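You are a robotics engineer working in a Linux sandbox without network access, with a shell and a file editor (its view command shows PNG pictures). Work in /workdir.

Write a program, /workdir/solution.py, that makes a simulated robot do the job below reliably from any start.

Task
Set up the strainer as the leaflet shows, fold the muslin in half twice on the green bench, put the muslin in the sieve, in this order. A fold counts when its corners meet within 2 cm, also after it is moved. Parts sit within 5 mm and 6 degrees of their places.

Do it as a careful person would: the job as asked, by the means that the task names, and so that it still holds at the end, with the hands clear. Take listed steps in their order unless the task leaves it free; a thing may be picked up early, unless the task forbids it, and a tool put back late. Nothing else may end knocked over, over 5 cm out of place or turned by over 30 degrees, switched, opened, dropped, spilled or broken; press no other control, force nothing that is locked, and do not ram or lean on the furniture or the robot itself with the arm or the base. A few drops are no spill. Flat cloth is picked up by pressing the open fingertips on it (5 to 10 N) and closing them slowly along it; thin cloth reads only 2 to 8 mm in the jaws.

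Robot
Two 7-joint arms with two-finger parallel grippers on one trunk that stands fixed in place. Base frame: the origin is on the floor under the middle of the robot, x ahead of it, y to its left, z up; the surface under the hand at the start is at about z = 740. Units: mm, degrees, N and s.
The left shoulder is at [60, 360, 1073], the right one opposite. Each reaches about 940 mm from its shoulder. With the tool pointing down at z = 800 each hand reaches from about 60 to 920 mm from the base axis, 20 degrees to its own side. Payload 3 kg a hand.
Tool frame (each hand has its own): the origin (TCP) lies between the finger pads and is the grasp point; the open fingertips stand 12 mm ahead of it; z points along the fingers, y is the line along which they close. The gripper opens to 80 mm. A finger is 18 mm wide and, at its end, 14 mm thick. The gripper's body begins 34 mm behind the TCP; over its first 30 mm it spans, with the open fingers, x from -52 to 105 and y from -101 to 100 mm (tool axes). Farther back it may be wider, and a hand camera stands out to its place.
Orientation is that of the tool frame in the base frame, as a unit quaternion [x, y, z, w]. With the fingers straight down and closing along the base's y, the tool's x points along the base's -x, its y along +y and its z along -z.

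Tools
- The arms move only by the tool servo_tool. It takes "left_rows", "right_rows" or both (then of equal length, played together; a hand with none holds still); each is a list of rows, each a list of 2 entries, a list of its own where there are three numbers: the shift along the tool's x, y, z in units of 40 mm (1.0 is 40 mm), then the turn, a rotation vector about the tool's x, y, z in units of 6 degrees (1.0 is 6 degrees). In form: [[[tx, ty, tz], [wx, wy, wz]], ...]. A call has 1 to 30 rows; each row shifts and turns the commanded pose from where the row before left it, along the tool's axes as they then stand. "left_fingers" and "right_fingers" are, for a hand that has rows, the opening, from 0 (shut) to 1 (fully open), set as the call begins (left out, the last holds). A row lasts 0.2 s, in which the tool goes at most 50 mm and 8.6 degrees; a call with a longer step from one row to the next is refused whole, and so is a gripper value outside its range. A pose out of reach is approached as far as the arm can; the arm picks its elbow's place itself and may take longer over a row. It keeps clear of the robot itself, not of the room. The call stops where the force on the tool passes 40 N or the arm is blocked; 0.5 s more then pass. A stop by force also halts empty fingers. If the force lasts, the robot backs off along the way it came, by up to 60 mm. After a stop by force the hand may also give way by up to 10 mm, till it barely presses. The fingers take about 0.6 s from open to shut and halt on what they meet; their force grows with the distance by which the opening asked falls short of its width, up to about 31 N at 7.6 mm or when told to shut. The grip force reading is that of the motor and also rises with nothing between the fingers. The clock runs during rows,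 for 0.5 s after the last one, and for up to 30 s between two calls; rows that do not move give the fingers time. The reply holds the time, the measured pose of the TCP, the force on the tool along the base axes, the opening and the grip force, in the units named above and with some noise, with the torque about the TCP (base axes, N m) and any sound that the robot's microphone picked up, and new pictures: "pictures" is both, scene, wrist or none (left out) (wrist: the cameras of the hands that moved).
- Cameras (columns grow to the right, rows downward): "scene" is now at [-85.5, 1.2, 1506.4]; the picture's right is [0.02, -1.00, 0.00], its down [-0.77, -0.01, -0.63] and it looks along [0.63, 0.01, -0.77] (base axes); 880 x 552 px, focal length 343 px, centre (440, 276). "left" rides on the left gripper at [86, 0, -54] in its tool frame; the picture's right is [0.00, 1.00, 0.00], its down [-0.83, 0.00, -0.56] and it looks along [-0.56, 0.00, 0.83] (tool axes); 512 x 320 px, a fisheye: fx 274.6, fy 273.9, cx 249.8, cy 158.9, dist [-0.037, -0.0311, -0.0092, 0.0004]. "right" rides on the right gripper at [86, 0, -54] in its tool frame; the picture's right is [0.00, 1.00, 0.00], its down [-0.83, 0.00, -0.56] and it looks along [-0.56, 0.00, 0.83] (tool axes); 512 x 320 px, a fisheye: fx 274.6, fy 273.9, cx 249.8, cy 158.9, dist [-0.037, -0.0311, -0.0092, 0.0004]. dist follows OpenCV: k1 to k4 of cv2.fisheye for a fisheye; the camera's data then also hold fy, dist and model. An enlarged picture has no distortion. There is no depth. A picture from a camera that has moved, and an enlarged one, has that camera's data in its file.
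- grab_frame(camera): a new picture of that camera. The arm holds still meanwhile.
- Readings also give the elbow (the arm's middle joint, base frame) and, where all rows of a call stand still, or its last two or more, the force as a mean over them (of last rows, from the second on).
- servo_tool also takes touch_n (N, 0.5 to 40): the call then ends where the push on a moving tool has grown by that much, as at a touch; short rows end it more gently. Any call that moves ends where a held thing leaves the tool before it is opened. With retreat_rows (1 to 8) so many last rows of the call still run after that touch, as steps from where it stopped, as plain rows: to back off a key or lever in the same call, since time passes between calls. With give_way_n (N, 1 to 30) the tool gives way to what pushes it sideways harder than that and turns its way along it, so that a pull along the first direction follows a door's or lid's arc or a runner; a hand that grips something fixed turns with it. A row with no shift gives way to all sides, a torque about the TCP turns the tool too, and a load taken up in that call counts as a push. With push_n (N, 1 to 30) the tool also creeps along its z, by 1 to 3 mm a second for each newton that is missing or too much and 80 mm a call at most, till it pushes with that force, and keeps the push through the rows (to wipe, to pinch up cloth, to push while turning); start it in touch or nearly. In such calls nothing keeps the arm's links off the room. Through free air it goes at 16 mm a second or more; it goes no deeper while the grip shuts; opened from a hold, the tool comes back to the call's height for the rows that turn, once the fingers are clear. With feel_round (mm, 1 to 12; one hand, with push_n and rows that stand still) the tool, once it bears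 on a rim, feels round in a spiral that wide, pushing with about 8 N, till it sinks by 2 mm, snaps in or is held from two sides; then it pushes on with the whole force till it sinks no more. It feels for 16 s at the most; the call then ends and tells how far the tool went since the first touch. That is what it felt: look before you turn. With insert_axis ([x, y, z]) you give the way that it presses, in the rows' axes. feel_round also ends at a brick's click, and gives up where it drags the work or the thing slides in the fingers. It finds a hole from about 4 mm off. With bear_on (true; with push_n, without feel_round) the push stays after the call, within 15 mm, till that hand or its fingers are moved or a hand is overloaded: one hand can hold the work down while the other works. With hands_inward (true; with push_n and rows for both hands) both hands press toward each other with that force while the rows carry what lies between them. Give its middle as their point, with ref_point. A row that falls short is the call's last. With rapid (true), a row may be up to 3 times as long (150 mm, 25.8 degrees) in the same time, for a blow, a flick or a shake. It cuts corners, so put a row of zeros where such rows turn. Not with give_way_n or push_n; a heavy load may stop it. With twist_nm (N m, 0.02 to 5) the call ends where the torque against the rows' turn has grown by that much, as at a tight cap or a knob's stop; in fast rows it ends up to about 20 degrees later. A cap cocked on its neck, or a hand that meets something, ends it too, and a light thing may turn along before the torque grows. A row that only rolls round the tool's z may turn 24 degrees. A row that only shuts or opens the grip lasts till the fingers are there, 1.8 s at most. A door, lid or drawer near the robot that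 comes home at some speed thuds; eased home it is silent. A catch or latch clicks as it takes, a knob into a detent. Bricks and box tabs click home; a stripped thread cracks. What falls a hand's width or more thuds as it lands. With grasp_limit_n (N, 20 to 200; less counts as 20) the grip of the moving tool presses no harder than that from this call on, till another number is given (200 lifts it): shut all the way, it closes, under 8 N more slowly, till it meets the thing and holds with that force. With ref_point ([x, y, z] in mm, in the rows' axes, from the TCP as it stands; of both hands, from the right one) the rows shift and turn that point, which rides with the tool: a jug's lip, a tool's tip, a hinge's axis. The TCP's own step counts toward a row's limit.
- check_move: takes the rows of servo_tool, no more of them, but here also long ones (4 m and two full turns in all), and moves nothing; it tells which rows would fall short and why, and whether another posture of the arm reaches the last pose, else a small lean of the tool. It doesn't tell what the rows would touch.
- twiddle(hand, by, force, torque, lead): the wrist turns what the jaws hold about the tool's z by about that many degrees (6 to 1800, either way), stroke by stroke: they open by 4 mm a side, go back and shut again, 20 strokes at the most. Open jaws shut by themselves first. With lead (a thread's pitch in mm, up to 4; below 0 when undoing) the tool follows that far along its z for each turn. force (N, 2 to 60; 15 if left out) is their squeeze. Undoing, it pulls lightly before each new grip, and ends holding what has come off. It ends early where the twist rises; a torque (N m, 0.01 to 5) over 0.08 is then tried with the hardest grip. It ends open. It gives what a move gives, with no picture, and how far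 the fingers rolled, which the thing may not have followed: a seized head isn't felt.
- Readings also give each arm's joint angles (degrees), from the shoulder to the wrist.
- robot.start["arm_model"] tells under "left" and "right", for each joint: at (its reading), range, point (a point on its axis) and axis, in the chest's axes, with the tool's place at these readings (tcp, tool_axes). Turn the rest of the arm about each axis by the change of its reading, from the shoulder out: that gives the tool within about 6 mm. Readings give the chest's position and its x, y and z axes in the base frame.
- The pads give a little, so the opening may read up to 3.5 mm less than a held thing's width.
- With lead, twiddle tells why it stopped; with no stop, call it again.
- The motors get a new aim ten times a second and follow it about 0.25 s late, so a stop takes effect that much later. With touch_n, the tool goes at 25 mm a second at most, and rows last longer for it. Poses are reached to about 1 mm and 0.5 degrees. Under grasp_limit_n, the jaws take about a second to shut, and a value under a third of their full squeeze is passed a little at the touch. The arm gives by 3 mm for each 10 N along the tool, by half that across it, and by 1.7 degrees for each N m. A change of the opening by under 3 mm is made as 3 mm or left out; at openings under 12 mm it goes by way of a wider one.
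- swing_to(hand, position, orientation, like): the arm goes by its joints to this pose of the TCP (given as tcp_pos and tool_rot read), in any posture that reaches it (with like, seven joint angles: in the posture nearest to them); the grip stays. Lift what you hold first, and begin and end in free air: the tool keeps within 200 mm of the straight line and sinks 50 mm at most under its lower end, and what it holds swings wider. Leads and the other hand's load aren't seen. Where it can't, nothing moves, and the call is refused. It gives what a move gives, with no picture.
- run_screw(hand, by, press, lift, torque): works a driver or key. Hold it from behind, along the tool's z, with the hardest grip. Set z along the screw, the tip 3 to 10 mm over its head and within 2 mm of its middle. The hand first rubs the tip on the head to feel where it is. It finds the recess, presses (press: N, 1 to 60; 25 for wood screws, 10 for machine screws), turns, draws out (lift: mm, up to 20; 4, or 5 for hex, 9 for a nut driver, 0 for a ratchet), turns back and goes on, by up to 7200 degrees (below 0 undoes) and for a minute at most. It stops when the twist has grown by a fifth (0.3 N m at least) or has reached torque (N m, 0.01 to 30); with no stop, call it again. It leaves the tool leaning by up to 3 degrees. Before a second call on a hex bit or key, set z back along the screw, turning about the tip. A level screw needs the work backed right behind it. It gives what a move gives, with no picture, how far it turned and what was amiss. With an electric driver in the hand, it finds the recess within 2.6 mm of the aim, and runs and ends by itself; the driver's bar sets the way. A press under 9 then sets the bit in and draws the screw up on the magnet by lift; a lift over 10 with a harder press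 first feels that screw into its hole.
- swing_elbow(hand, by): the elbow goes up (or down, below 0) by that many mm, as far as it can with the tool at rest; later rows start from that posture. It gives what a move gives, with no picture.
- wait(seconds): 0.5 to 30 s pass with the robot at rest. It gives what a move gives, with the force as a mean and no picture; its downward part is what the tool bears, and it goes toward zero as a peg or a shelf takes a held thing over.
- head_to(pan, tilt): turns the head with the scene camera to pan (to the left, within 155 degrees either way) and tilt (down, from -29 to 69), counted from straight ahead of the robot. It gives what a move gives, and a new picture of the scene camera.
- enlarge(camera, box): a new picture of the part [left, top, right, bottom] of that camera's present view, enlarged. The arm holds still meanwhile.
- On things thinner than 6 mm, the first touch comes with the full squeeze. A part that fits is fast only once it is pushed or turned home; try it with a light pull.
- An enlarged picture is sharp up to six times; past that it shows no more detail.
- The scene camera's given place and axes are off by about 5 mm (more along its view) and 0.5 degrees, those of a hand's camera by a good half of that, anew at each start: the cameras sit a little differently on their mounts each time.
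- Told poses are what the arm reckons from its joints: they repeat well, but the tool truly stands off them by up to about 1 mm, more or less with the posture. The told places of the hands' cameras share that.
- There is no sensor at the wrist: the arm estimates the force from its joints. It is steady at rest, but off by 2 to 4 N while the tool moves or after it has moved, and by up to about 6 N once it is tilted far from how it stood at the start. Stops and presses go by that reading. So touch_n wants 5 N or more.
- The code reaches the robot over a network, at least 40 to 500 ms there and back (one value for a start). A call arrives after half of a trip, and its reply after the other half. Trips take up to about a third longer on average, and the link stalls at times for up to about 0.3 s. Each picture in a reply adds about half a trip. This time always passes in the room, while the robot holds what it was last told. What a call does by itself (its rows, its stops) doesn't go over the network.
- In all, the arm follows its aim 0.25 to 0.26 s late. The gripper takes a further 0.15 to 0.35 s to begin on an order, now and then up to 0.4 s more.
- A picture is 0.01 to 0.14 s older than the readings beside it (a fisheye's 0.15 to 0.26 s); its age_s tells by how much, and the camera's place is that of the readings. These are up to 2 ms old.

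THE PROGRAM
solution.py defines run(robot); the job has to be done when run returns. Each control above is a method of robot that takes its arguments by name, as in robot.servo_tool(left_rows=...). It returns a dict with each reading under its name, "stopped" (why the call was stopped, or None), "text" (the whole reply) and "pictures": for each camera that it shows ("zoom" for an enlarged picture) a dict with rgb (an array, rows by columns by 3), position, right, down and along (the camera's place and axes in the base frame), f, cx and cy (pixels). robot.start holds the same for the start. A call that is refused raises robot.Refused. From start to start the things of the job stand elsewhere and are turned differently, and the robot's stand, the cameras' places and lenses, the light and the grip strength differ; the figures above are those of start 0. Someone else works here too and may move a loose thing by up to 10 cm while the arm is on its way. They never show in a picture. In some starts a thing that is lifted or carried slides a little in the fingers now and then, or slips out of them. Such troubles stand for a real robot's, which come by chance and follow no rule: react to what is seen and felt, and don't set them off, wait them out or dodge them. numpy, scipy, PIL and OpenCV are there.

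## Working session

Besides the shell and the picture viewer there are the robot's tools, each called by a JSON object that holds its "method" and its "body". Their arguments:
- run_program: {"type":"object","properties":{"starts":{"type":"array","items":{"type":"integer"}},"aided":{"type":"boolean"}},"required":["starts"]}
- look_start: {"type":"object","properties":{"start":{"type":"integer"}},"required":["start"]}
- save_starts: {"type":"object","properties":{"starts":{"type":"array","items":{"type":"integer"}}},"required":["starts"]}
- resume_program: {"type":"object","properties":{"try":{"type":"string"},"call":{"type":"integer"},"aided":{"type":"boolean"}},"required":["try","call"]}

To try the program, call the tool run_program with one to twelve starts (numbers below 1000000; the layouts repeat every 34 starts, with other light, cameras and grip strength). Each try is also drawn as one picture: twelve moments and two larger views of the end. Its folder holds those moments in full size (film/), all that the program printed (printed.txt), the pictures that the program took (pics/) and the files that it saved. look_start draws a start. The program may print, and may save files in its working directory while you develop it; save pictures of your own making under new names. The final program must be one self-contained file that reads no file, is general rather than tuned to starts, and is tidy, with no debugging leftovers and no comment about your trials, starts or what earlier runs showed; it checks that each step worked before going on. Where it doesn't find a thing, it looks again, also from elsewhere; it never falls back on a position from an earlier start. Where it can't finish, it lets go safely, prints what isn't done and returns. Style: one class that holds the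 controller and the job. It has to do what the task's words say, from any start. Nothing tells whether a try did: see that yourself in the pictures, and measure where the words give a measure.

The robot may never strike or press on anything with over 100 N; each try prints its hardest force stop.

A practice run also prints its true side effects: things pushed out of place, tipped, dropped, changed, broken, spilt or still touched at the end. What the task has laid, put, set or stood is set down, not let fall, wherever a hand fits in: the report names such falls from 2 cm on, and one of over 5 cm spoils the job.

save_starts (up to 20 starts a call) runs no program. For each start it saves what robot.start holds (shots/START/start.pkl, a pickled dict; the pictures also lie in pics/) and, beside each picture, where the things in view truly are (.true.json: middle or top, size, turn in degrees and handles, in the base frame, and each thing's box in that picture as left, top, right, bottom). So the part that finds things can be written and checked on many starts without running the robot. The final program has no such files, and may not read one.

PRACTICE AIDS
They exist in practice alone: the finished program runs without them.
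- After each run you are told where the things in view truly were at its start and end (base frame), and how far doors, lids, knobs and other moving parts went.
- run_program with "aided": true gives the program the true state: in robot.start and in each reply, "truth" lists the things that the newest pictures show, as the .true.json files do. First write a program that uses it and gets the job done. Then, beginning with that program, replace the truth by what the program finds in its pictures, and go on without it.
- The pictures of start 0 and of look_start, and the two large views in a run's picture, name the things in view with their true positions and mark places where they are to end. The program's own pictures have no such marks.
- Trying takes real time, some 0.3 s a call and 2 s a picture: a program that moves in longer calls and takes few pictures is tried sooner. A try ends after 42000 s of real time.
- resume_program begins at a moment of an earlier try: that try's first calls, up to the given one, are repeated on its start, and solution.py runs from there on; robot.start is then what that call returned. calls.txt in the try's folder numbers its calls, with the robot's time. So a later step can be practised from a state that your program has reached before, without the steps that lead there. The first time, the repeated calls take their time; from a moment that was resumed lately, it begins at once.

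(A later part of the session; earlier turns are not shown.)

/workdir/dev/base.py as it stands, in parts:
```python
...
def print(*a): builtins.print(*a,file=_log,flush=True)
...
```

```bash
cd /workdir && cat src/30_strainer.py src/90_job.py
```

```text
    # ------------------------------------------------------------ setting up the strainer

    def seats(self, shape):
        """Where parts of this shape belong on the tub; x runs along the bearers."""
        if shape is SIEVE:
            return [self.tub["pose"] @ frame([0, 0, NOTCH_FLOOR + BAR])]
        return [self.tub["pose"] @ frame([0, y, NOTCH_FLOOR + BAR / 2]) for y in NOTCHES]

    def effort(self, hand, tool):
        """How awkward a grip is for the arm; one that has been tried before counts as worse."""
        tips = fingertips(30)
        repeats = sum(np.allclose(place(tool, tips), place(tried, tips), atol=10) for tried in self.grips_tried)
        return abs(wrist_turn(hand, tool)) / 200 + stretch_of(hand, tool) / 400 + 4 * repeats ** 2

    def takings(self, thing, pose, hard, soft):
        """The ways in which a hand can get at a part that lies at this pose."""
        shape = thing["shape"]
        tips = fingertips(shape["width"] + 14)
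        for hand, same, grip in product(HANDS, symmetries(shape), shape["grips"]):
            tool = pose @ same @ grip["come"]
            if (tool[2, 2] < -0.45 and in_reach(hand, tool) and headroom(hard, place(tool, BODY)) > 3
                    and headroom(hard, place(tool, tips)) > 0):
                on_cloth = headroom(soft, place(tool, tips)) < 0
                yield dict(grip, hand=hand, same=same, thing=thing, tool=tool,
                           cost=grip["cost"] + 4 * on_cloth + self.effort(hand, tool))

    def tippings(self, thing, pose, heights):
        """The ways to stand a toppled bearer up where it lies, best first."""
        plans = []
        if thing["shape"] is TOPPLED and pose[2, 2] > 0.995 and pose[2, 3] < TOPPLED["rest"] + 3:
            for hand, same, side in product(HANDS, symmetries(TOPPLED), (1, -1)):
                path = [pose @ same @ tool for tool in tipping(side)[::8]]
                if all(in_reach(hand, tool) and headroom(heights, place(tool, np.vstack([BODY, fingertips(32)]))) > -1
                       for tool in path):
                    plans.append({"hand": hand, "same": same, "thing": thing, "side": side, "come": tipping(side)[0],
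                                  "tool": path[0], "end": path[-1], "cost": self.effort(hand, path[0])})
        return sorted(plans, key=lambda plan: plan["cost"])

    def fittings(self, takings):
        """Of these ways to take a part, those after which the same hand can seat it, best first."""
        plans = []
        for taking in takings:
            hand, shape = taking["hand"], taking["thing"]["shape"]
            if not taking["exact"] or taking["cost"] > 16:
                continue
            taken = [bearer for bearer in self.bearers if shape is BEARER and "seat" in bearer]
            free = [seat for seat in self.seats(shape) if all(off_by(b, seat) > 20 for b in taken)]
            seat = max(free, key=lambda seat: span(seat[:3, 3], (0, 0)))
            for goal in (seat, seat @ frame(0, turn(UP * 180))):
                tool = leaned_in(hand, goal @ taking["hold"], 5, REACH)
                if in_reach(hand, tool, REACH + 10):
                    cost = (taking["cost"] + abs(wrist_turn(hand, tool)) / 200 + stretch_of(hand, tool) / 200
                            + 20 * self.tall_map[map_cells(place(tool, BODY))].mean() ** 0.3)
                    plans.append(dict(taking, cost=cost, end=tool, seat=relative(self.tub["pose"], goal)))
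        return sorted(plans, key=lambda plan: plan["cost"])

    def relays(self, thing):
        """Ways to bring a part to a near free spot where one hand can stand it up, or take and seat it."""
        shape, pose = thing["shape"], thing["pose"]
        hard, soft = self.heights(4, thing, cloth=False), self.heights(16, thing)
        roomy = self.heights(16, thing, cloth=False)
        takings = sorted(self.takings(thing, pose, hard, soft), key=lambda taking: taking["cost"])
        points = ground_grid(self.area[0] + 40, self.area[1] - 140, 25, shape["rest"]).reshape(-1, 3)
        points = sorted(points if takings else [], key=lambda point: span(point, pose[:3, 3]))
        for point, yaw in product(points, (90, 0)):
            spot = frame(point, turn(UP * yaw))
            foot = place(spot, shape["underside"])
            if headroom(soft, foot) < -1 or (foot[:, :2] < self.area[0] + 20).any():
                continue
            easy = (taking for taking in self.takings(thing, spot, roomy, soft)
                    if taking["cost"] < 3.5 and in_reach(taking["hand"], taking["tool"], REACH - 20))
            if not (self.tippings(thing, spot, soft)[1:] if shape is TOPPLED else self.fittings(easy)):
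                continue
            plans = []
            for taking, same in product(takings, symmetries(shape)):
                hand, tool = taking["hand"], spot @ same @ taking["hold"]
                if in_reach(hand, tool) and headroom(roomy, place(tool, BODY)) > 3:
                    turned = abs(wrist_turn(hand, tool) - wrist_turn(hand, taking["tool"]))
                    plans.append(dict(taking, cost=taking["cost"] + turned / 100, end=tool, spot=spot @ same))
            yield from sorted(plans, key=lambda plan: plan["cost"])

    def options(self, loose):
        """Lists of plans for the loose parts, the most direct first; what lies on the tub goes first."""
        loose = [thing for thing in loose if thing["pose"][2, 3] > thing["shape"]["rest"] + 12
                 or span(thing["pose"][:3, 3], self.tub["pose"][:3, 3]) < 100] or loose
        yield self.fittings(taking for thing in loose for taking in self.takings(
            thing, thing["pose"], self.heights(4, thing, cloth=False), self.heights(16, thing)))
        for thing in loose:
            yield self.tippings(thing, thing["pose"], self.heights(4, thing))
        yield from map(self.relays, loose)

    def first_feasible(self, plans):
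        for plan in islice(plans, 25):
            stations = [shifted(plan[key], UP * z) for key in ("tool", "end") for z in (100, 0, 100)]
            if self.can_follow(plan["hand"], stations[:-1]):
                return plan
        return None

    def see_again(self, hand, thing):
        """The part's pose as this hand's camera shows it, unless it has been moved meanwhile."""
        seen = dict(thing)
        fit([self.look(hand)], [seen], self.things(thing))
        if seen["match"] < 0.5 or span(seen["pose"][:3, 3], thing["pose"][:3, 3]) > 8:
            thing["lost"] = True
            raise RuntimeError(f"the {thing['shape']['name']} is not where it was seen")
        return seen["pose"]

    def reach_for(self, plan):
        """Look at the part once more from above and bring the open fingers round it."""
        self.grips_tried.append(plan["tool"])
        hand, thing = plan["hand"], plan["thing"]
        shape = thing["shape"]
        thing["pose"] = thing["pose"] @ plan["same"]
        self.park([other for other in HANDS if other != hand])
        self.travel({hand: shifted(thing["pose"] @ plan["come"], UP * 130)}, opening=60, settle=2)
        thing["pose"] = self.see_again(hand, thing)
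        tool = thing["pose"] @ plan["come"]
        self.move({hand: tool @ frame([0, 0, -38])}, opening=shape["width"] + 14, step=30, settle=1)
        self.see_again(hand, thing)
        if self.move({hand: tool}, touch_n=9):
            raise RuntimeError(f"the hand met something on its way to the {shape['name']}")

    def tip_up(self, plan):
        hand, thing = plan["hand"], plan["thing"]
        self.reach_for(plan)
        self.set_fingers([hand], 0)
        thing["lost"] = True
        try:
            self.move({hand: [thing["pose"] @ tool for tool in tipping(plan["side"])]}, settle=1)
        finally:
            self.release(hand, BAR)

    def take(self, plan):
        """Grip the part and draw it clear."""
        hand, thing = plan["hand"], plan["thing"]
        self.reach_for(plan)
        shape, tool = thing["shape"], self.pose(hand)
        held = np.linalg.inv(plan["hold"])
        held[[0, 2], 3] = relative(tool, thing["pose"])[[0, 2], 3]
        thing.pop("seat", None)
        self.load = dict(plan, origin=thing["pose"], held=held, bias=np.eye(4))
        if plan["roll"]:
            self.set_fingers([hand], shape["width"] + 2)
            self.shift([hand], UP * 1.5)
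        self.set_fingers([hand], 0)
        self.see_load()
        bias = relative(self.load["held"], held)
        if shape is BEARER and np.abs(bias[:3, 3]).max() < 4:
            self.load.update(held=held, bias=bias)
        foot = place(thing["pose"], shape["underside"])
        if ndimage.binary_dilation(self.cloth_map, iterations=6)[map_cells(foot)].any():
            cloth = ground_grid(MAP_LOW, MAP_HIGH, MAP_CELL)[self.cloth_map].mean(0)
            away = unit(level(tool[:3, 1] * (tool[:3, 1] @ (thing["pose"][:3, 3] - cloth)), 0))
            hard = self.heights(4, thing, cloth=False)
            points = np.vstack([foot, place(tool, BODY), place(tool, fingertips(shape["width"]))])
            slide = UP * 4
            while span(slide, (0, 0)) < 50 and headroom(hard, points + slide + 10 * away) > 0:
                slide = slide + 10 * away
            self.move({hand: [shifted(tool, UP * 4), shifted(tool, slide)]}, step=12)
        self.shift([hand], UP * 25, step=15)

    def feel_load(self):
        hand, thing = self.load["hand"], self.load["thing"]
        if abs(self.opening(hand) - thing["shape"]["width"]) > 4:
            raise RuntimeError(f"the {thing['shape']['name']} is not square in the jaws")
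        thing["pose"] = self.pose(hand) @ self.load["held"]

    def see_load(self, with_tub=False):
        """Measure how the part sits in the jaws, and where the tub is if enough of it shows.

        The bias is what this close view got wrong when the part had just been gripped.
        """
        self.feel_load()
        hand, thing = self.load["hand"], self.load["thing"]
        seen, tub = part(thing["shape"], thing["pose"] @ np.linalg.inv(self.load["bias"]), HELD), dict(self.tub)
        views = [self.look(hand)]
        if thing["shape"] is SIEVE or not self.load["exact"]:
            views.append(self.zoom_on(thing["pose"][:3, 3], 190))
        fit(views, [seen, tub], self.things(thing, self.tub))
        if seen["match"] < 0.3:
            raise RuntimeError(f"the {thing['shape']['name']} is not seen in the jaws")
        thing["pose"] = seen["pose"] @ self.load["bias"]
        self.load["held"] = relative(self.pose(hand), thing["pose"])
        if with_tub and tub["match"] > 0.4:
            self.tub["pose"] = tub["pose"]
        elif with_tub and tub["sighted"] > 25:
            raise RuntimeError("the tub is not where it was seen")

    def tool_for(self, goal, above):
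        """The tool's pose that holds the load this far above a goal."""
        tool = shifted(goal, UP * above) @ np.linalg.inv(self.load["held"])
        return leaned_in(self.load["hand"], tool, 5, REACH)

    def carry(self, goal, above):
        hand, thing = self.load["hand"], self.load["thing"]
        load = place(self.load["held"], thing["shape"]["underside"])
        path = self.route(hand, self.tool_for(goal, above), self.heights(12, thing), load, margin=22)
        self.move({hand: path}, settle=2)

    def release(self, hand, width):
        self.set_fingers([hand], width + 14)
        self.load = None
        clear = self.pose(hand) @ frame([0, 0, -40])
        self.move({hand: [clear, leaned_in(hand, shifted(clear, UP * 100))]}, step=30, settle=2)

    def set_down(self, goal):
        hand, thing = self.load["hand"], self.load["thing"]
        self.carry(goal, 25)
        self.see_load()
        self.move({hand: [self.tool_for(goal, 25), self.tool_for(goal, 8)]}, step=15)
        self.move({hand: self.tool_for(goal, -3)}, touch_n=6, step=3)
        thing["pose"] = goal
        self.release(hand, thing["shape"]["width"])

    def lower_onto(self, goal):
        """Line the load up just over its seat and lower it till it touches."""
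        hand = self.load["hand"]
        hover = self.tool_for(goal, 22)
        ends = place(self.load["held"], [(-120, 0, 0), (120, 0, 0)])
        for _ in range(3):
            self.move({hand: hover}, step=15)
            if np.abs(place(hover, ends) - place(self.pose(hand), ends))[:, :2].max() < 0.7:
                break
        path = [self.tool_for(goal, z) for z in (18, 15, 12, 11, 10, 9, 8, 7, 6, 4, 2, 0.5, -0.5)]
        if self.move({hand: path}, touch_n=5, settle=1):
            self.set_fingers([hand], 0, rows=1)

    def rub_in(self, goal, size):
        """Slide the load to and fro under a light push, then let it drop home and grip it again."""
        hand, width = self.load["hand"], self.load["thing"]["shape"]["width"]
        off = relative(goal, self.load["thing"]["pose"])
        square = goal @ np.linalg.inv(frame(level(off[:3, 3], 0), turn(UP * bearing(off[:3, 0]))))
        middle = square @ relative(goal, self.pose(hand))
        path = [shifted(middle, goal[:3, :3] @ [0.8 * size * np.sin(phase), size * np.sin(2 * phase), 0])
                for phase in np.linspace(0, 2 * np.pi, 25)]
        self.move({hand: path}, push_n=5)
        self.set_fingers([hand], width + 4, rows=2)
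        self.set_fingers([hand], 0, rows=3)

    def seat(self):
        hand, thing, seat = self.load["hand"], self.load["thing"], self.load["seat"]
        self.carry(self.tub["pose"] @ seat, 45)
        self.see_load(with_tub=True)
        self.lower_onto(self.tub["pose"] @ seat)
        for size in (2.0, 2.6, 3.4, 4.5):
            self.see_load(with_tub=True)
            goal = self.tub["pose"] @ seat
            if thing["shape"] is SIEVE and off_by(thing, goal) > size:
                self.lower_onto(goal)
            elif off_by(thing, goal) > 5:
                self.rub_in(goal, size)
            else:
                break
        self.release(hand, thing["shape"]["width"])
        self.confirm_seat(hand, thing, seat)

    def confirm_seat(self, hand, thing, seat):
        """Look from the hand and from the head whether the part that was let go sits on its seat."""
        views = [self.look(hand)]
        self.park()
        views.append(self.zoom_on(self.tub["pose"][:3, 3], 190))
        seen = part(thing["shape"], thing["pose"], FREE)
        fit(views, [seen, self.tub], self.things(thing, self.tub))
        thing["pose"] = seen["pose"]
        if seen["match"] > 0.55 and off_by(thing, self.tub["pose"] @ seat) < thing["shape"]["play"]:
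            thing["seat"] = seat

    def build_step(self):
        """Make the next move toward the finished strainer. Tells whether it already stands."""
        self.survey()
        loose = [bearer for bearer in self.bearers if "seat" not in bearer]
        if not loose and "seat" in self.sieve:
            return True
        covers = [other for thing in loose for other in self.things(self.tub, thing) if lies_under(thing, other)]
        if loose and span(self.sieve["pose"][:3, 3], self.tub["pose"][:3, 3]) < 200:
            covers = [self.sieve]
        if covers:
            options = [self.relays(max(covers, key=lambda thing: thing["pose"][2, 3]))]
        else:
            options = self.options(loose or [self.sieve])
        plan = next(filter(None, map(self.first_feasible, options)), None)
        if plan is None:
            raise RuntimeError("no hand can get at the next part")
        if "side" in plan:
            self.tip_up(plan)
        elif "seat" in plan:
            self.take(plan)
            self.seat()
        else:
            self.take(plan)
            self.set_down(plan["spot"])
        return False

    # ------------------------------------------------------------ the whole job

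    def get_bearings(self):
        self.move({hand: [at_height(self.pose(hand), 1120), PARKED[hand]] for hand in HANDS})
        self.overview = self.look("scene")
        self.find_bench()
        view = self.zoom(*self.area)
        self.tub, self.sieve, self.bearers = None, None, []
        self.find_tub(view)
        self.sieve = next(iter(self.search(view, SIEVE, 1)), None)
        self.bearers = self.search(view, BEARER, len(NOTCHES))
        self.map_the_rest(view)
        self.calibrate(view)
        return True

    def let_go(self):
        """Set down what is still held, open the fingers and raise the hands."""
        if self.load and self.opening(self.load["hand"]) > 4:
            hand, origin = self.load["hand"], self.load["origin"]
            try:
                if span(self.pose(hand)[:3, 3], self.tool_for(origin, 0)[:3, 3]) > 15:
                    self.carry(origin, 25)
                self.move({hand: self.tool_for(origin, -3)}, touch_n=6)
            except RuntimeError as error:
                print(f"While setting a part down: {error}")
            self.load["thing"]["pose"] = self.pose(hand) @ self.load["held"]
            self.release(hand, self.opening(hand))
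        if self.load:
            self.load["thing"].update(lost=True, pose=self.pose(self.load["hand"]) @ self.load["held"])
            self.load = None
        for hand in HANDS:
            if self.readings[hand + "_elbow"][0] < 0 and self.readings[hand + "_elbow"][2] < shoulder(hand)[2] + 150:
                self.readings.update(self.robot.swing_elbow(hand=hand, by=250))
        holding = [hand for hand in HANDS if self.front and 1 < self.opening(hand) < 14]
        if holding:
            middle = np.mean([self.pose(hand)[:3, 3] for hand in holding], axis=0)
            if middle[2] > BENCH + 50:
                self.shift(holding, level(self.work_place() - middle, 0), step=20)
                self.shift(holding, UP * (BENCH + 40 - middle[2]), step=20)
            self.set_fingers(holding, 40)
        low = [hand for hand in HANDS if self.pose(hand)[2, 3] < BENCH + 200]
        if low:
            self.move({hand: leaned_in(hand, shifted(self.pose(hand), UP * 90)) for hand in low}, step=20)

    def repeat(self, step, rounds):
        """Run a step, recovering from what goes wrong. Tells whether it came to report its work as done."""
        for _ in range(rounds):
            try:
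                if step():
                    return True
            except self.mishaps as error:
                print(f"Setback: {error}")
                with suppress(*self.mishaps):
                    self.let_go()
        return False

    def run(self):
        stages = [("find the things", self.get_bearings, 3),
                  ("set up the strainer", self.build_step, 30),
                  ("find the bench's edge", self.feel_front, 3),
                  ("fold the muslin twice and put it in the sieve", self.muslin_step, 30),
                  ("see the muslin lie folded in the sieve", self.inspect, 2)]
        while stages and self.repeat(*stages[0][1:]):
            stages.pop(0)
        for hand in HANDS:
            with suppress(*self.mishaps, AttributeError):
                self.park([hand])
        print("Not done: " + "; ".join(stage[0] for stage in stages) if stages else "The job is done.")


def run(robot):
    StrainerJob(robot).run()
```

```bash
cd /workdir && cat src/40_muslin.py; cat dev/b.sh dev/lg.sh dev/full.py
```

```text
    # ------------------------------------------------------------ the muslin

    def feel_front(self):
        """Find the bench's front edge with a light touch of the fingers."""
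        start = tip_pose((self.area[0, 0] - 18, 0), -12, 0)
        self.travel({"right": shifted(start, UP * 60)}, opening=0)
        self.move({"right": start}, step=20)
        if not self.shift(["right"], [50, 0, 0], step=3, touch_n=5):
            raise RuntimeError("the bench's edge was not felt")
        self.front = self.pose("right")[0, 3] + 9
        self.move({"right": [start, shifted(start, UP * 80)]})
        return True

    def trace_cloth(self, low, high, inside):
        """Map the muslin within a rectangle from the head, given a point of it; gives its corners."""
        view = self.zoom(low, high)
        grid = ground_grid(low, high, 1.5, BENCH + 2)
        in_sight = np.isinf(cast(view, grid.reshape(-1, 3), self.things())[0]).reshape(grid.shape[:2])
        region = cloth_region(view, grid, in_sight, tuple(((inside - low)[:2] / 1.5).astype(int)), self.front)
        if not region.any():
            raise RuntimeError("the muslin is not to be seen")
        self.cloth = {"points": grid[region], "area": region.sum() * 1.5 ** 2,
                      "inner": grid[np.round(ndimage.distance_transform_edt(region)) == 12],
                      "outer": grid[(np.round(ndimage.distance_transform_edt(~region)) == 14)
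                                    & (colours_at(view, grid) == GREEN) & (grid[..., 0] > self.front)]}
        return four_corners(grid[region] - UP * 2)

    def see_cloth(self):
        if not self.cloth_map.any():
            raise RuntimeError("the muslin is not to be seen")
        points = ground_grid(MAP_LOW, MAP_HIGH, MAP_CELL)[self.cloth_map]
        depth = ndimage.distance_transform_edt(self.cloth_map)[self.cloth_map]
        return self.trace_cloth(points.min(0) - 60, points.max(0) + 60, points[depth.argmax()])

    def folded_to(self, corners, size):
        """Whether the muslin has this size, with no layer standing out by 2 cm."""
        return misshape(corners, size) < 25 and sticking_out(self.cloth["points"], corners) < 20

    def overhang(self, y):
        points = self.cloth["points"]
        return self.front - points[np.abs(points[:, 1] - y) < 9, 0].min(initial=np.inf)

    def come_to_cloth(self, goals, opening):
        """Bring the hands close over their goals and see that the muslin lies as it did."""
        self.travel({hand: shifted(goal, UP * 90) for hand, goal in goals.items()}, opening=opening)
        self.move({hand: shifted(goal, UP * 25) for hand, goal in goals.items()}, step=30, settle=1)
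        for hand in goals:
            view = self.look(hand)
            for ring, wrong in (("inner", GREEN), ("outer", CREAM)):
                points = self.cloth[ring]
                points = points[np.linalg.norm(points - goals[hand][:3, 3], axis=1) < 130]
                points = points[np.isinf(cast(view, points, view["hand"])[0])]
                low, high = (colours_at(view, points + UP * z) for z in (0, 25))
                if ((low == wrong) & (high == wrong)).sum() > 0.35 * (low != UNSEEN).sum() + 10:
                    raise RuntimeError("the muslin is not where it was seen")

    def feel_cloth(self, hands, most=14.0):
        if any(not 1.2 < self.opening(hand) < most for hand in hands):
            raise RuntimeError("the muslin is not in the jaws as it should be")

    def work_place(self, y=35.0):
        """The middle of the place where the muslin is folded: at this y if the strainer leaves room."""
        tub = place(self.tub["pose"], SQUARE * 250)
        return np.array([self.front + 178, max(tub[:, 1].max() + 265, y), BENCH])

    def drag_poses(self, hand, start, end):
        """Poses in which shut fingertips have room to go from start to end."""
        heights = self.heights(12, cloth=False)
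        for lean, yaw in product((0, 15), (60, 30, 0, 90, -30, 120, -60, 150)):
            poses = [leaned_in(hand, tool_pose(point, -yaw * SIDE[hand], heading(120) * lean))
                     @ frame([0, 0, -TIP]) for point in np.linspace(start, end, 4)]
            if all(in_reach(hand, pose) and headroom(heights, place(pose, BODY)) > 5 for pose in poses):
                return poses
        return None

    def drag(self, starts, ends):
        """Press a fingertip of each hand on the muslin and slide it along; one alone where they would meet."""
        paths = {hand: self.drag_poses(hand, start, end) for hand, start, end in zip(HANDS, starts, ends)}
        paths = dict(islice(((hand, path) for hand, path in paths.items() if path), 1 + (span(*starts) > 225)))
        if not paths:
            raise RuntimeError("there is no room for a hand at the muslin")
        self.come_to_cloth({hand: path[0] for hand, path in paths.items()}, 0)
        self.move({hand: shifted(path[0], UP * 5) for hand, path in paths.items()}, step=12)
        self.set_fingers(paths, 0, push_n=5)
        self.move({hand: shifted(path[-1], UP * (self.pose(hand)[2, 3] - path[0][2, 3]))
                   for hand, path in paths.items()}, step=8, push_n=5)
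        self.shift(paths, UP * 90, step=25)

    def spread(self, corners):
        """Draw the next two corners to their places in the open square."""
        inward = unit(unit(np.roll(corners, 1, 0) - corners) + unit(np.roll(corners, -1, 0) - corners))
        chosen = list(next(self.pulls))
        self.drag((corners + 22 * inward)[chosen], oblong(self.work_place(), np.subtract(OPEN, 31))[chosen])

    def fold_once(self, corners):
        """Pinch the muslin up by its middle line and lay it down doubled, one end over the edge."""
        middle, yaw = corners.mean(0), bearing(corners[2:].mean(0) - corners[:2].mean(0))
        along, across, _ = ((self.cloth["points"] - middle) @ turn(UP * yaw)).T
        bulge = along[np.abs(across) < 20].mean()
        middle = middle + bulge * heading(yaw) + 2 * heading(yaw - 90)
        pair = partial(hand_pair, np.clip((middle[0] - 595) / 5, 0, 12))
        self.travel(pair(middle, 200, 60) | {"left": leaned_in("left", tip_pose(middle + [200, 200, 0], 200, -120))})
        self.come_to_cloth(pair(middle, 0, yaw), 56)
        self.move(pair(middle, 6, yaw), step=12)
        self.set_fingers(HANDS, 56, rows=6, push_n=8)
        self.set_fingers(HANDS, 0, push_n=8)
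        self.set_fingers(HANDS, 0, rows=2)
        self.feel_cloth(HANDS, most=3.1)
        lane = self.work_place(np.interp(self.front, (425, 460), (35, -40)))[1]
        end = np.array([self.front - OVERHANG + (CLOTH + bulge) / 2, lane + 58, 0])
        self.move(in_step([pair(middle, 165, yaw), pair(end - 200 * LEFT, 165)]), step=20)
        self.move(in_step([pair(end - 200 * (1 - share) * LEFT, height, 0, 13.6 * share)
                           for share, height in laying_arc(148, 10)]), step=15)
        self.move(in_step([pair(end, 10, 0, 15)] * 4 + [pair(end + 60 * LEFT, 16, 0, 15)]), opening=40, step=10)
        self.shift(HANDS, UP * 130, step=25)

    def slide_strip(self, corners):
        """Bring the doubled muslin's end back over the edge by its crease, where the layers cannot part."""
        along = unit(corners[2:].sum(0) - corners[:2].sum(0))
        marks = [(300, -11, 0), (30, -11, 0)]
        goal = level((self.front - OVERHANG + (corners[0] - corners[1]) @ along, self.work_place()[1] + 78))
        self.drag(place(frame(corners[0], turn(UP * bearing(along))), marks), goal + marks)

    def scoop(self, spot, inset, onward):
        """Slip a finger in from the right under the layers that overhang the bench, and take them onward.

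        The flatter the pad, the better it lifts them, but a near bench leaves the arm little room.
        """
        beside = spot - (inset + 24) * LEFT
        self.come_to_cloth({"right": scoop_pose(beside, -6, 20, 10, 80)}, 80)
        for tilt in np.arange(np.interp(self.front, (310, 370), (35, 45)), 24, -2):
            dip = min(80 * np.sin(np.radians(tilt)) - 10, 35)
            under = [scoop_pose(point, -6, height, tilt, 80)
                     for point, height in ((beside, 20), (beside, -dip), (spot, -dip))]
            raised, shut = scoop_pose(spot, -3, 0, tilt, 80), scoop_pose(spot, -1, 7, tilt - 3)
            if self.can_follow("right", [*under, raised, shut, *onward]):
                break
        else:
            raise RuntimeError("there is no room for the hand before the bench")
        self.move({"right": under}, step=12)
        self.move({"right": raised}, step=6)
        for opening in (68, 56, 44, 32, 20):
            closing = scoop_pose(spot, -2, 6 - opening / 14, tilt - 3, opening)
            self.move({"right": [self.pose("right"), closing]}, opening=opening)
        self.move({"right": shut}, opening=0, settle=4)
        self.feel_cloth(["right"])
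        self.move({"right": onward}, step=15)
        self.feel_cloth(["right"])

    def fold_again(self, corners):
        """Take the overhanging end over to the far end, so low that its curl keeps the corners up."""
        spot = level((self.front, corners[1, 1] + 70))
        skew = np.clip(0.2 * (corners[[1, 2], 0].sum() - corners[[0, 3], 0].sum()), -8, 8)
        way = corners[2] - (self.front - corners[1, 0] - 2) * AHEAD + 73 * heading(90 + skew) - spot
        flip = [tip_pose(spot + share * way, height, 90 + share * skew, (lean, -9 * share ** 0.5, 0))
                for share, height, lean in ((0.03, 20, -20), (0.09, 40, -5), (0.2, 60, 10), (0.36, 70, 15),
                                            (0.55, 70, 15), (0.75, 58, 15), (0.92, 36, 15), (1, 17, 15))]
        self.scoop(spot, 70, [leaned_in("right", pose, reach=REACH - 4) for pose in flip])
        self.set_fingers(["right"], 38, rows=5)
        self.shift(["right"], UP * 130, step=25)

    def push_round(self, middle):
        """Push the packet from behind with the fingers' flanks, curving toward the robot, till it overhangs."""
        course = self.open_side
        behind = 5 - ((self.cloth["points"] - middle) @ heading(course)).min()
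        path = [tip_pose(middle - (behind + 18) * heading(course), 0.3, course)]
        while path[-1][0, 3] > self.front + CLOTH / 2 - 12:
            path.append(tip_pose(middle - (CLOTH / 4) * heading(course), 0.3, course))
            course += np.clip(wrap(177 - course), -2.5, 2.5)
            middle = middle + 5 * heading(course)
        self.come_to_cloth({"left": path[0]}, 80)
        self.move({"left": path[1::2] + path[-1:]}, step=13)
        self.open_side = course
        inside = level((self.front + 40, middle[1]))
        for _ in range(4):
            corners = self.trace_cloth(inside - [100, 130, 0], inside + [20, 130, 0], inside)
            missing = OVERHANG + 4 - self.overhang(corners[1, 1] + CORNER_GRIP)
            if missing < 2:
                break
            self.shift(["left"], -AHEAD * min(missing, 12), step=4)
        self.move({"left": [shifted(self.pose("left"), by) for by in ([1, 0, 4], [15, 0, 8], [15, 0, 120])]})

    def ways_into_sieve(self):
        """Paths that lay the hanging packet on the mesh along a diagonal, lowest corner first."""
        mesh = place(self.sieve["pose"], UP * MESH)
        heights = self.heights(10, self.sieve)
        ways = []
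        for yaw, side in product(bearing(self.sieve["pose"][:3, 0]) + np.arange(0, 360, 90), (1, -1)):
            end = mesh + 75 * heading(yaw + side * (90 + HANG))
            yaw -= 4 * (1 + side)
            course = heading(yaw + side * (90 + HANG))
            way = [hanging_pose(end - short * course, mesh[2] - BENCH + height, yaw, roll, side, lean * course)
                   for short, height, roll, lean in (
                       (275, 235, 0.8, 0), (270, 210, 0.8, 0), (235, 168, 0.7, 5), (185, 130, 0.65, 10),
                       (125, 95, 0.6, 15), (75, 72, 0.6, 15), (40, 56, 0.55, 12), (16, 34, 0.35, 10), (0, 14, 0.1, 10))]
            strain = max(stretch_of("right", pose) for pose in way) - (REACH - 25)
            way = [leaned_in("right", pose, 20) for pose in way]
            if all(in_reach("right", pose) for pose in way):
                cramped = min(headroom(heights, place(pose, BODY)) for pose in way) < 0
                ways.append((1000 * cramped - 40 * side + max(strain, 0) + abs(wrist_turn("right", way[0]) - 60) / 9, way))
        return [way for _, way in sorted(ways, key=lambda way: way[0])]

    def lay_in_sieve(self, spot):
        """Take the packet by its open side, next to its four corners, and lay it on the mesh."""
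        lift = [hanging_pose(spot + ahead * heading(HANG), height, 90, roll, 1, lean * AHEAD) for ahead, height, roll, lean
                in ((15, 40, 0.3, -10), (60, 110, 0.6, 0), (100, 180, 0.85, 0), (110, 245, 0.85, 0))]
        self.scoop(spot, CORNER_GRIP, lift)
        way = next((way for way in self.ways_into_sieve() if self.can_follow("right", way)), None)
        if way is None:
            raise RuntimeError("the sieve is out of reach")
        hem = place(np.linalg.inv(way[0]), way[0][:3, 3] + lattice((-50, 50), (-50, 50), (-200, -200), 25))
        route = self.route("right", way[0], self.heights(0), hem, 10)
        self.move({"right": [leaned_in("right", pose, reach=REACH - 3) for pose in route]}, step=25, settle=3)
        self.feel_cloth(["right"])
        self.move({"right": way[1:]}, step=15)
        self.set_fingers(["right"], 36, rows=5)
        self.shift(["right"], UP * 130, step=15)

    def muslin_step(self):
        """Make the move that the look of the muslin calls for. Tells whether that laid it in the sieve."""
        if not self.build_step():
            return False
        corners = self.see_cloth()
        middle, yaw = corners.mean(0), yaw_of(corners)
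        if self.folded_to(corners, PACKET):
            self.open_side += wrap(yaw - self.open_side, 90)
            spot = level((self.front, corners[1, 1] + CORNER_GRIP))
            if abs(wrap(180 - self.open_side)) < 20 and self.overhang(spot[1]) > OVERHANG - 3:
                self.lay_in_sieve(spot)
                return True
            self.push_round(middle)
        elif self.folded_to(corners, STRIP):
            if abs(yaw) < 12 and -6 < self.front - OVERHANG - corners[1, 0] < 14:
                self.fold_again(corners)
            else:
                self.slide_strip(corners)
        elif misshape(corners, OPEN) < 9 and abs(yaw) < 8 and span(middle, self.work_place()) < 20:
            self.fold_once(corners)
        else:
            self.spread(corners)
        return False

    def inspect(self):
        """See from all round that the muslin lies folded on the mesh, and that the strainer still stands."""
        grid = place(self.sieve["pose"], ground_grid((-107, -107), (107, 107), 1.5, MESH + 3))
        points = grid.reshape(-1, 3)
        votes = np.zeros(len(points))
        for view in self.look_round({"right": place(self.sieve["pose"], UP * 20)}):
            depth = cast(view, points, [self.sieve] + view["hand"])[0]
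            in_sight = depth > np.linalg.norm(points - camera_pose(view)[:3, 3], axis=1)
            in_sight &= colours_at(view, points) != UNSEEN
            light = ndimage.minimum_filter(rgb_at(view, grid)[..., 0], 3).ravel()
            votes += in_sight * np.sign(light - 0.7 * np.percentile(light[in_sight], 75))
        packet = grid[ndimage.binary_opening(votes.reshape(grid.shape[:2]) > 0, np.ones((3, 3)), iterations=3)]
        if len(packet) < 100 or misshape(four_corners(packet * [1, 1, 0] + UP * BENCH), PACKET) > 30:
            raise RuntimeError("the muslin does not lie neatly in the sieve")
        return self.build_step()
#!/bin/bash
# build: b.sh [dev parts...]; no argument = clean program
cd /workdir; cat src/*.py > build.py; cp build.py solution.py
if [ $# -gt 0 ]; then cat dev/wrap.py >> solution.py; for p in "$@"; do cat dev/$p.py >> solution.py; done; fi
python3 -m py_compile solution.py
python3 dev/lint.py
#!/bin/bash
# lg.sh [run prefix] [grep -v pattern]
cd /workdir; p=${1:-$(ls runs | tail -1 | cut -c1-3)}
for d in runs/$p*; do echo "== $d"; grep -Ev "survey|mounts${2:+|$2}" $d/log.txt | uniq -f2 | sed -E "s,; the commanded pose.*,,; s,found .[^]]*. .[^]]*. m[0-9.]*,found," | cut -c1-150; done
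def run(robot):
    j=StrainerJob(robot); trace(j)
    try:
        j.run(); j.zoom_on(j.sieve['pose'][:3,3],170); j.L('END')
    except Exception: log(*[l for l in traceback.format_exc().splitlines() if "^" not in l][-3:])
    finally: dump(j)
```

```bash
cd /workdir && dev/b.sh full && cat dev/wrap.py && python3 -c "
for s in range(204,240): print(s, s%34, end='; ')"
```

```text
# ======== development wrapper ========
import builtins, pickle, time, traceback
np.set_printoptions(precision=1, suppress=True, linewidth=200)
_log = open('log.txt', 'a')
def log(*a): builtins.print(*a, file=_log, flush=True)
def desc(t):
    P = t['pose']; e = Rotation.from_matrix(P[:3, :3]).as_euler('ZYX', degrees=True)
    return f"{P[:3,3]} {e} m{t['match']:.2f}"
def trace(j, save=True):
    """log the job's steps"""
    j.rec = []
    def hook(name, before=None, after=None):
        f = getattr(j, name)
        def g(*a, **k):
            if before: before(*a, **k)
            r = f(*a, **k)
            if after: after(r, *a, **k)
            return r
        setattr(j, name, g)
    j.hook = hook; j.calls = 0; j.truth = []
    class R:
        Refused = j.robot.Refused
        def __init__(s, r): s.r = r; s.start = r.start
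        def __getattr__(s, n):
            def f(**k):
                j.calls += 1; r = getattr(s.r, n)(**k)
                if r.get('truth') and r.get('pictures'): j.truth = r['truth']['things'] if isinstance(r['truth'], dict) else r['truth']
                if r.get('stopped') and 'asked' not in r['stopped']: L('STOP', r['stopped'][:120])
                for key in r:
                    if not any(x in key for x in ('tcp_pos','tool_rot','ft_','opening','grip_force','joint','elbow','chest','head','truth','pictures','text','stopped','time_s','mean force','taken','stops so far','times;','allow a turn','every row','would fall')): L('EXTRA', key, r[key])
                return r
            return f
    j.robot = R(j.robot)
    def L(*a): log(f"[{j.calls} {j.readings['time_s']:.0f}s]", *a)
    j.L = L
    globals()['print'] = lambda *a: L('PRINT', *a)
    if save: hook('view_of', before=lambda c, p: j.rec.append((c, p, dict({k: v for k, v in j.readings.items() if k not in ('pictures', 'arm_model')}, call=j.calls, truth=j.truth))))
    hook('calibrate', after=lambda r, v: L('mounts', {k: m.round(2).tolist() for k, m in j.mounts.items()}, desc(j.tub)))
    hook('survey', after=lambda r: L('survey', *[f"{t['pose'][:3,3].round().astype(int)}{t['match']:.2f}" for t in j.things()]))
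    hook('take', before=lambda p: L('take', p['hand'][0], p['thing']['shape']['name'], *p['thing']['pose'][:3, 3].round().astype(int), 'g', int(p['hold'][0, 3]), round(turn_vector(relative(p['hold'], p['come']))[0]), p['spot'][:2, 3] if 'spot' in p else ''))
    hook('tip_up', before=lambda p: L('tip up', p['hand'], p['tool'][:3, 3], p['side']))
    hook('hunt', before=lambda v, s: L('hunt', *[x.round() for x in s]), after=lambda r, *a: L('  found', *[('TOPPLED ' if t['shape'] is TOPPLED else '') + desc(t) for t in [j.sieve, j.bearers[-1]]]))
    def held(r, *a, **k):
        D = j.load['held'] @ j.load['hold']
        if np.abs(D[:3, 3]).max() > 3.5 or np.abs(turn_vector(D)).max() > 3 or j.load['thing']['match'] < .6: L('  held', D[:3, 3], turn_vector(D))
    hook('see_load', after=held)
    hook('rub_in', before=lambda g, s: L('  rub', s, relative(g, j.load['thing']['pose'])[:3, 3], turn_vector(relative(g, j.load['thing']['pose']))))
    hook('confirm_seat', after=lambda r, h, t, s: (t.get('seat') is None or off_by(t, j.tub['pose'] @ s)>3) and L('  seated' if t.get('seat') is not None else '  NOT seated', desc(dict(t, pose=relative(j.tub['pose'] @ s, t['pose'])))))
    ms=misshape
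    def ins(*a): globals()['misshape']=lambda c,s:(L('inspect',round(ms(c,s))),ms(c,s))[1]
    hook('inspect',before=ins)
    def cl(r):
        m = [t for t in j.truth if t['name'] == 'muslin' and 'own_corners' in t]
        I = lambda v: str(np.round(v).astype(int).tolist()).replace(' ', '')
        L('cloth', I(r[:, :2]), f"a{j.cloth['area'] / CLOTH ** 2:.2f} m{min(misshape(r,s) for s in (OPEN,STRIP,PACKET)):.0f} s{sticking_out(j.cloth['points'],r):.0f}", 'T ' + I(np.array(m[0]['own_corners']) - [0, 0, 740]) if m else '')
    hook('see_cloth', after=cl)
    hook('lay_in_sieve', before=lambda r: L('  overhang', round(j.overhang(r[1]))))
    hook('feel_front', after=lambda r: L('front', j.front, j.area[0, 0]))
    hook('feel_cloth', before=lambda hs, *a, **k: L('  jaws', [j.opening(h) for h in hs], *([np.round(j.readings['right_elbow'])] if j.readings['right_elbow'][0] < -50 else [])))
def dump(j):
    pickle.dump(j.rec, open('rec.pkl', 'wb'))
    pickle.dump({k: getattr(j, k) for k in ('mounts', 'area', 'front', 'cloth_map', 'tall_map')} | {'poses': [t['pose'] for t in j.things()]}, open('state.pkl', 'wb'))
204 0; 205 1; 206 2; 207 3; 208 4; 209 5; 210 6; 211 7; 212 8; 213 9; 214 10; 215 11; 216 12; 217 13; 218 14; 219 15; 220 16; 221 17; 222 18; 223 19; 224 20; 225 21; 226 22; 227 23; 228 24; 229 25; 230 26; 231 27; 232 28; 233 29; 234 30; 235 31; 236 32; 237 33; 238 0; 239 1; 
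```

{"method": "run_program", "body": {"starts": [206,207]}}

```text
start 206: the program ran to its end; ended at 584 s after 326 calls; force stops 0; side effects: none; picture: runs/083_start206/film.png
truly, at the start (base frame, mm): straining tub middle [615.0, -385.0, 777.0], turned -19.0 degrees; wooden bearer middle [444.0, 285.0, 759.0], turned 95.0 degrees; wooden bearer middle [385.0, -25.0, 759.0], turned -93.0 degrees; wooden bearer middle [391.0, -322.0, 759.0], turned -92.0 degrees; sieve middle [636.0, 266.0, 758.0], turned -85.0 degrees; muslin middle [579.0, -69.0, 740.0], its own corners [[400.0, 84.0, 741.0], [427.0, -238.0, 741.0], [750.0, -217.0, 741.0], [722.0, 105.0, 741.0]], 100% lying open; green bench top [670.0, -50.0, 740.0], turned -90.0 degrees; sieve top [636.0, 266.0, 744.0], turned -85.0 degrees; leaflet middle [887.0, -76.0, 873.0], turned -91.0 degrees
truly, at the end (base frame, mm): straining tub middle [616.0, -383.0, 777.0], turned -18.0 degrees; wooden bearer middle [592.0, -455.0, 814.0], turned -18.0 degrees; wooden bearer middle [615.0, -383.0, 814.0], turned 162.0 degrees; wooden bearer middle [638.0, -311.0, 814.0], turned -18.0 degrees; sieve middle [617.0, -383.0, 841.0], turned -108.0 degrees; muslin middle [615.0, -403.0, 831.0], its own corners [[654.0, -500.0, 835.0], [660.0, -500.0, 828.0], [652.0, -499.0, 828.0], [654.0, -498.0, 828.0]], 28% lying open; green bench top [670.0, -50.0, 740.0], turned -90.0 degrees; sieve top [617.0, -383.0, 827.0], turned -18.0 degrees

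start 207: the program ran to its end; ended at 717 s after 348 calls; force stops 0; side effects: none; picture: runs/083_start207/film.png
truly, at the start (base frame, mm): straining tub middle [687.0, -312.0, 777.0], turned 0.0 degrees; wooden bearer middle [439.0, 432.0, 759.0], turned 92.0 degrees; wooden bearer middle [394.0, 100.0, 759.0], turned -91.0 degrees; wooden bearer middle [468.0, -277.0, 759.0], turned -117.0 degrees; sieve middle [609.0, 371.0, 758.0], turned 2.0 degrees; muslin middle [617.0, 53.0, 750.0], its own corners [[467.0, 148.0, 741.0], [524.0, -87.0, 741.0], [734.0, -44.0, 741.0], [709.0, 202.0, 741.0]], 57% lying open; green bench top [720.0, 50.0, 740.0], turned -90.0 degrees; sieve top [609.0, 371.0, 744.0], turned 2.0 degrees; leaflet middle [948.0, 42.0, 873.0], turned -95.0 degrees
truly, at the end (base frame, mm): straining tub middle [688.0, -312.0, 777.0], turned 0.0 degrees; wooden bearer middle [687.0, -311.0, 814.0], turned 1.0 degrees; wooden bearer middle [688.0, -387.0, 814.0], turned -180.0 degrees; wooden bearer middle [414.0, -279.0, 749.0], turned -90.0 degrees; sieve middle [609.0, 371.0, 758.0], turned 2.0 degrees; muslin middle [617.0, 53.0, 750.0], its own corners [[467.0, 148.0, 741.0], [524.0, -87.0, 741.0], [734.0, -44.0, 741.0], [709.0, 202.0, 741.0]], 57% lying open; green bench top [720.0, 50.0, 740.0], turned -90.0 degrees; sieve top [609.0, 371.0, 744.0], turned 2.0 degrees
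```

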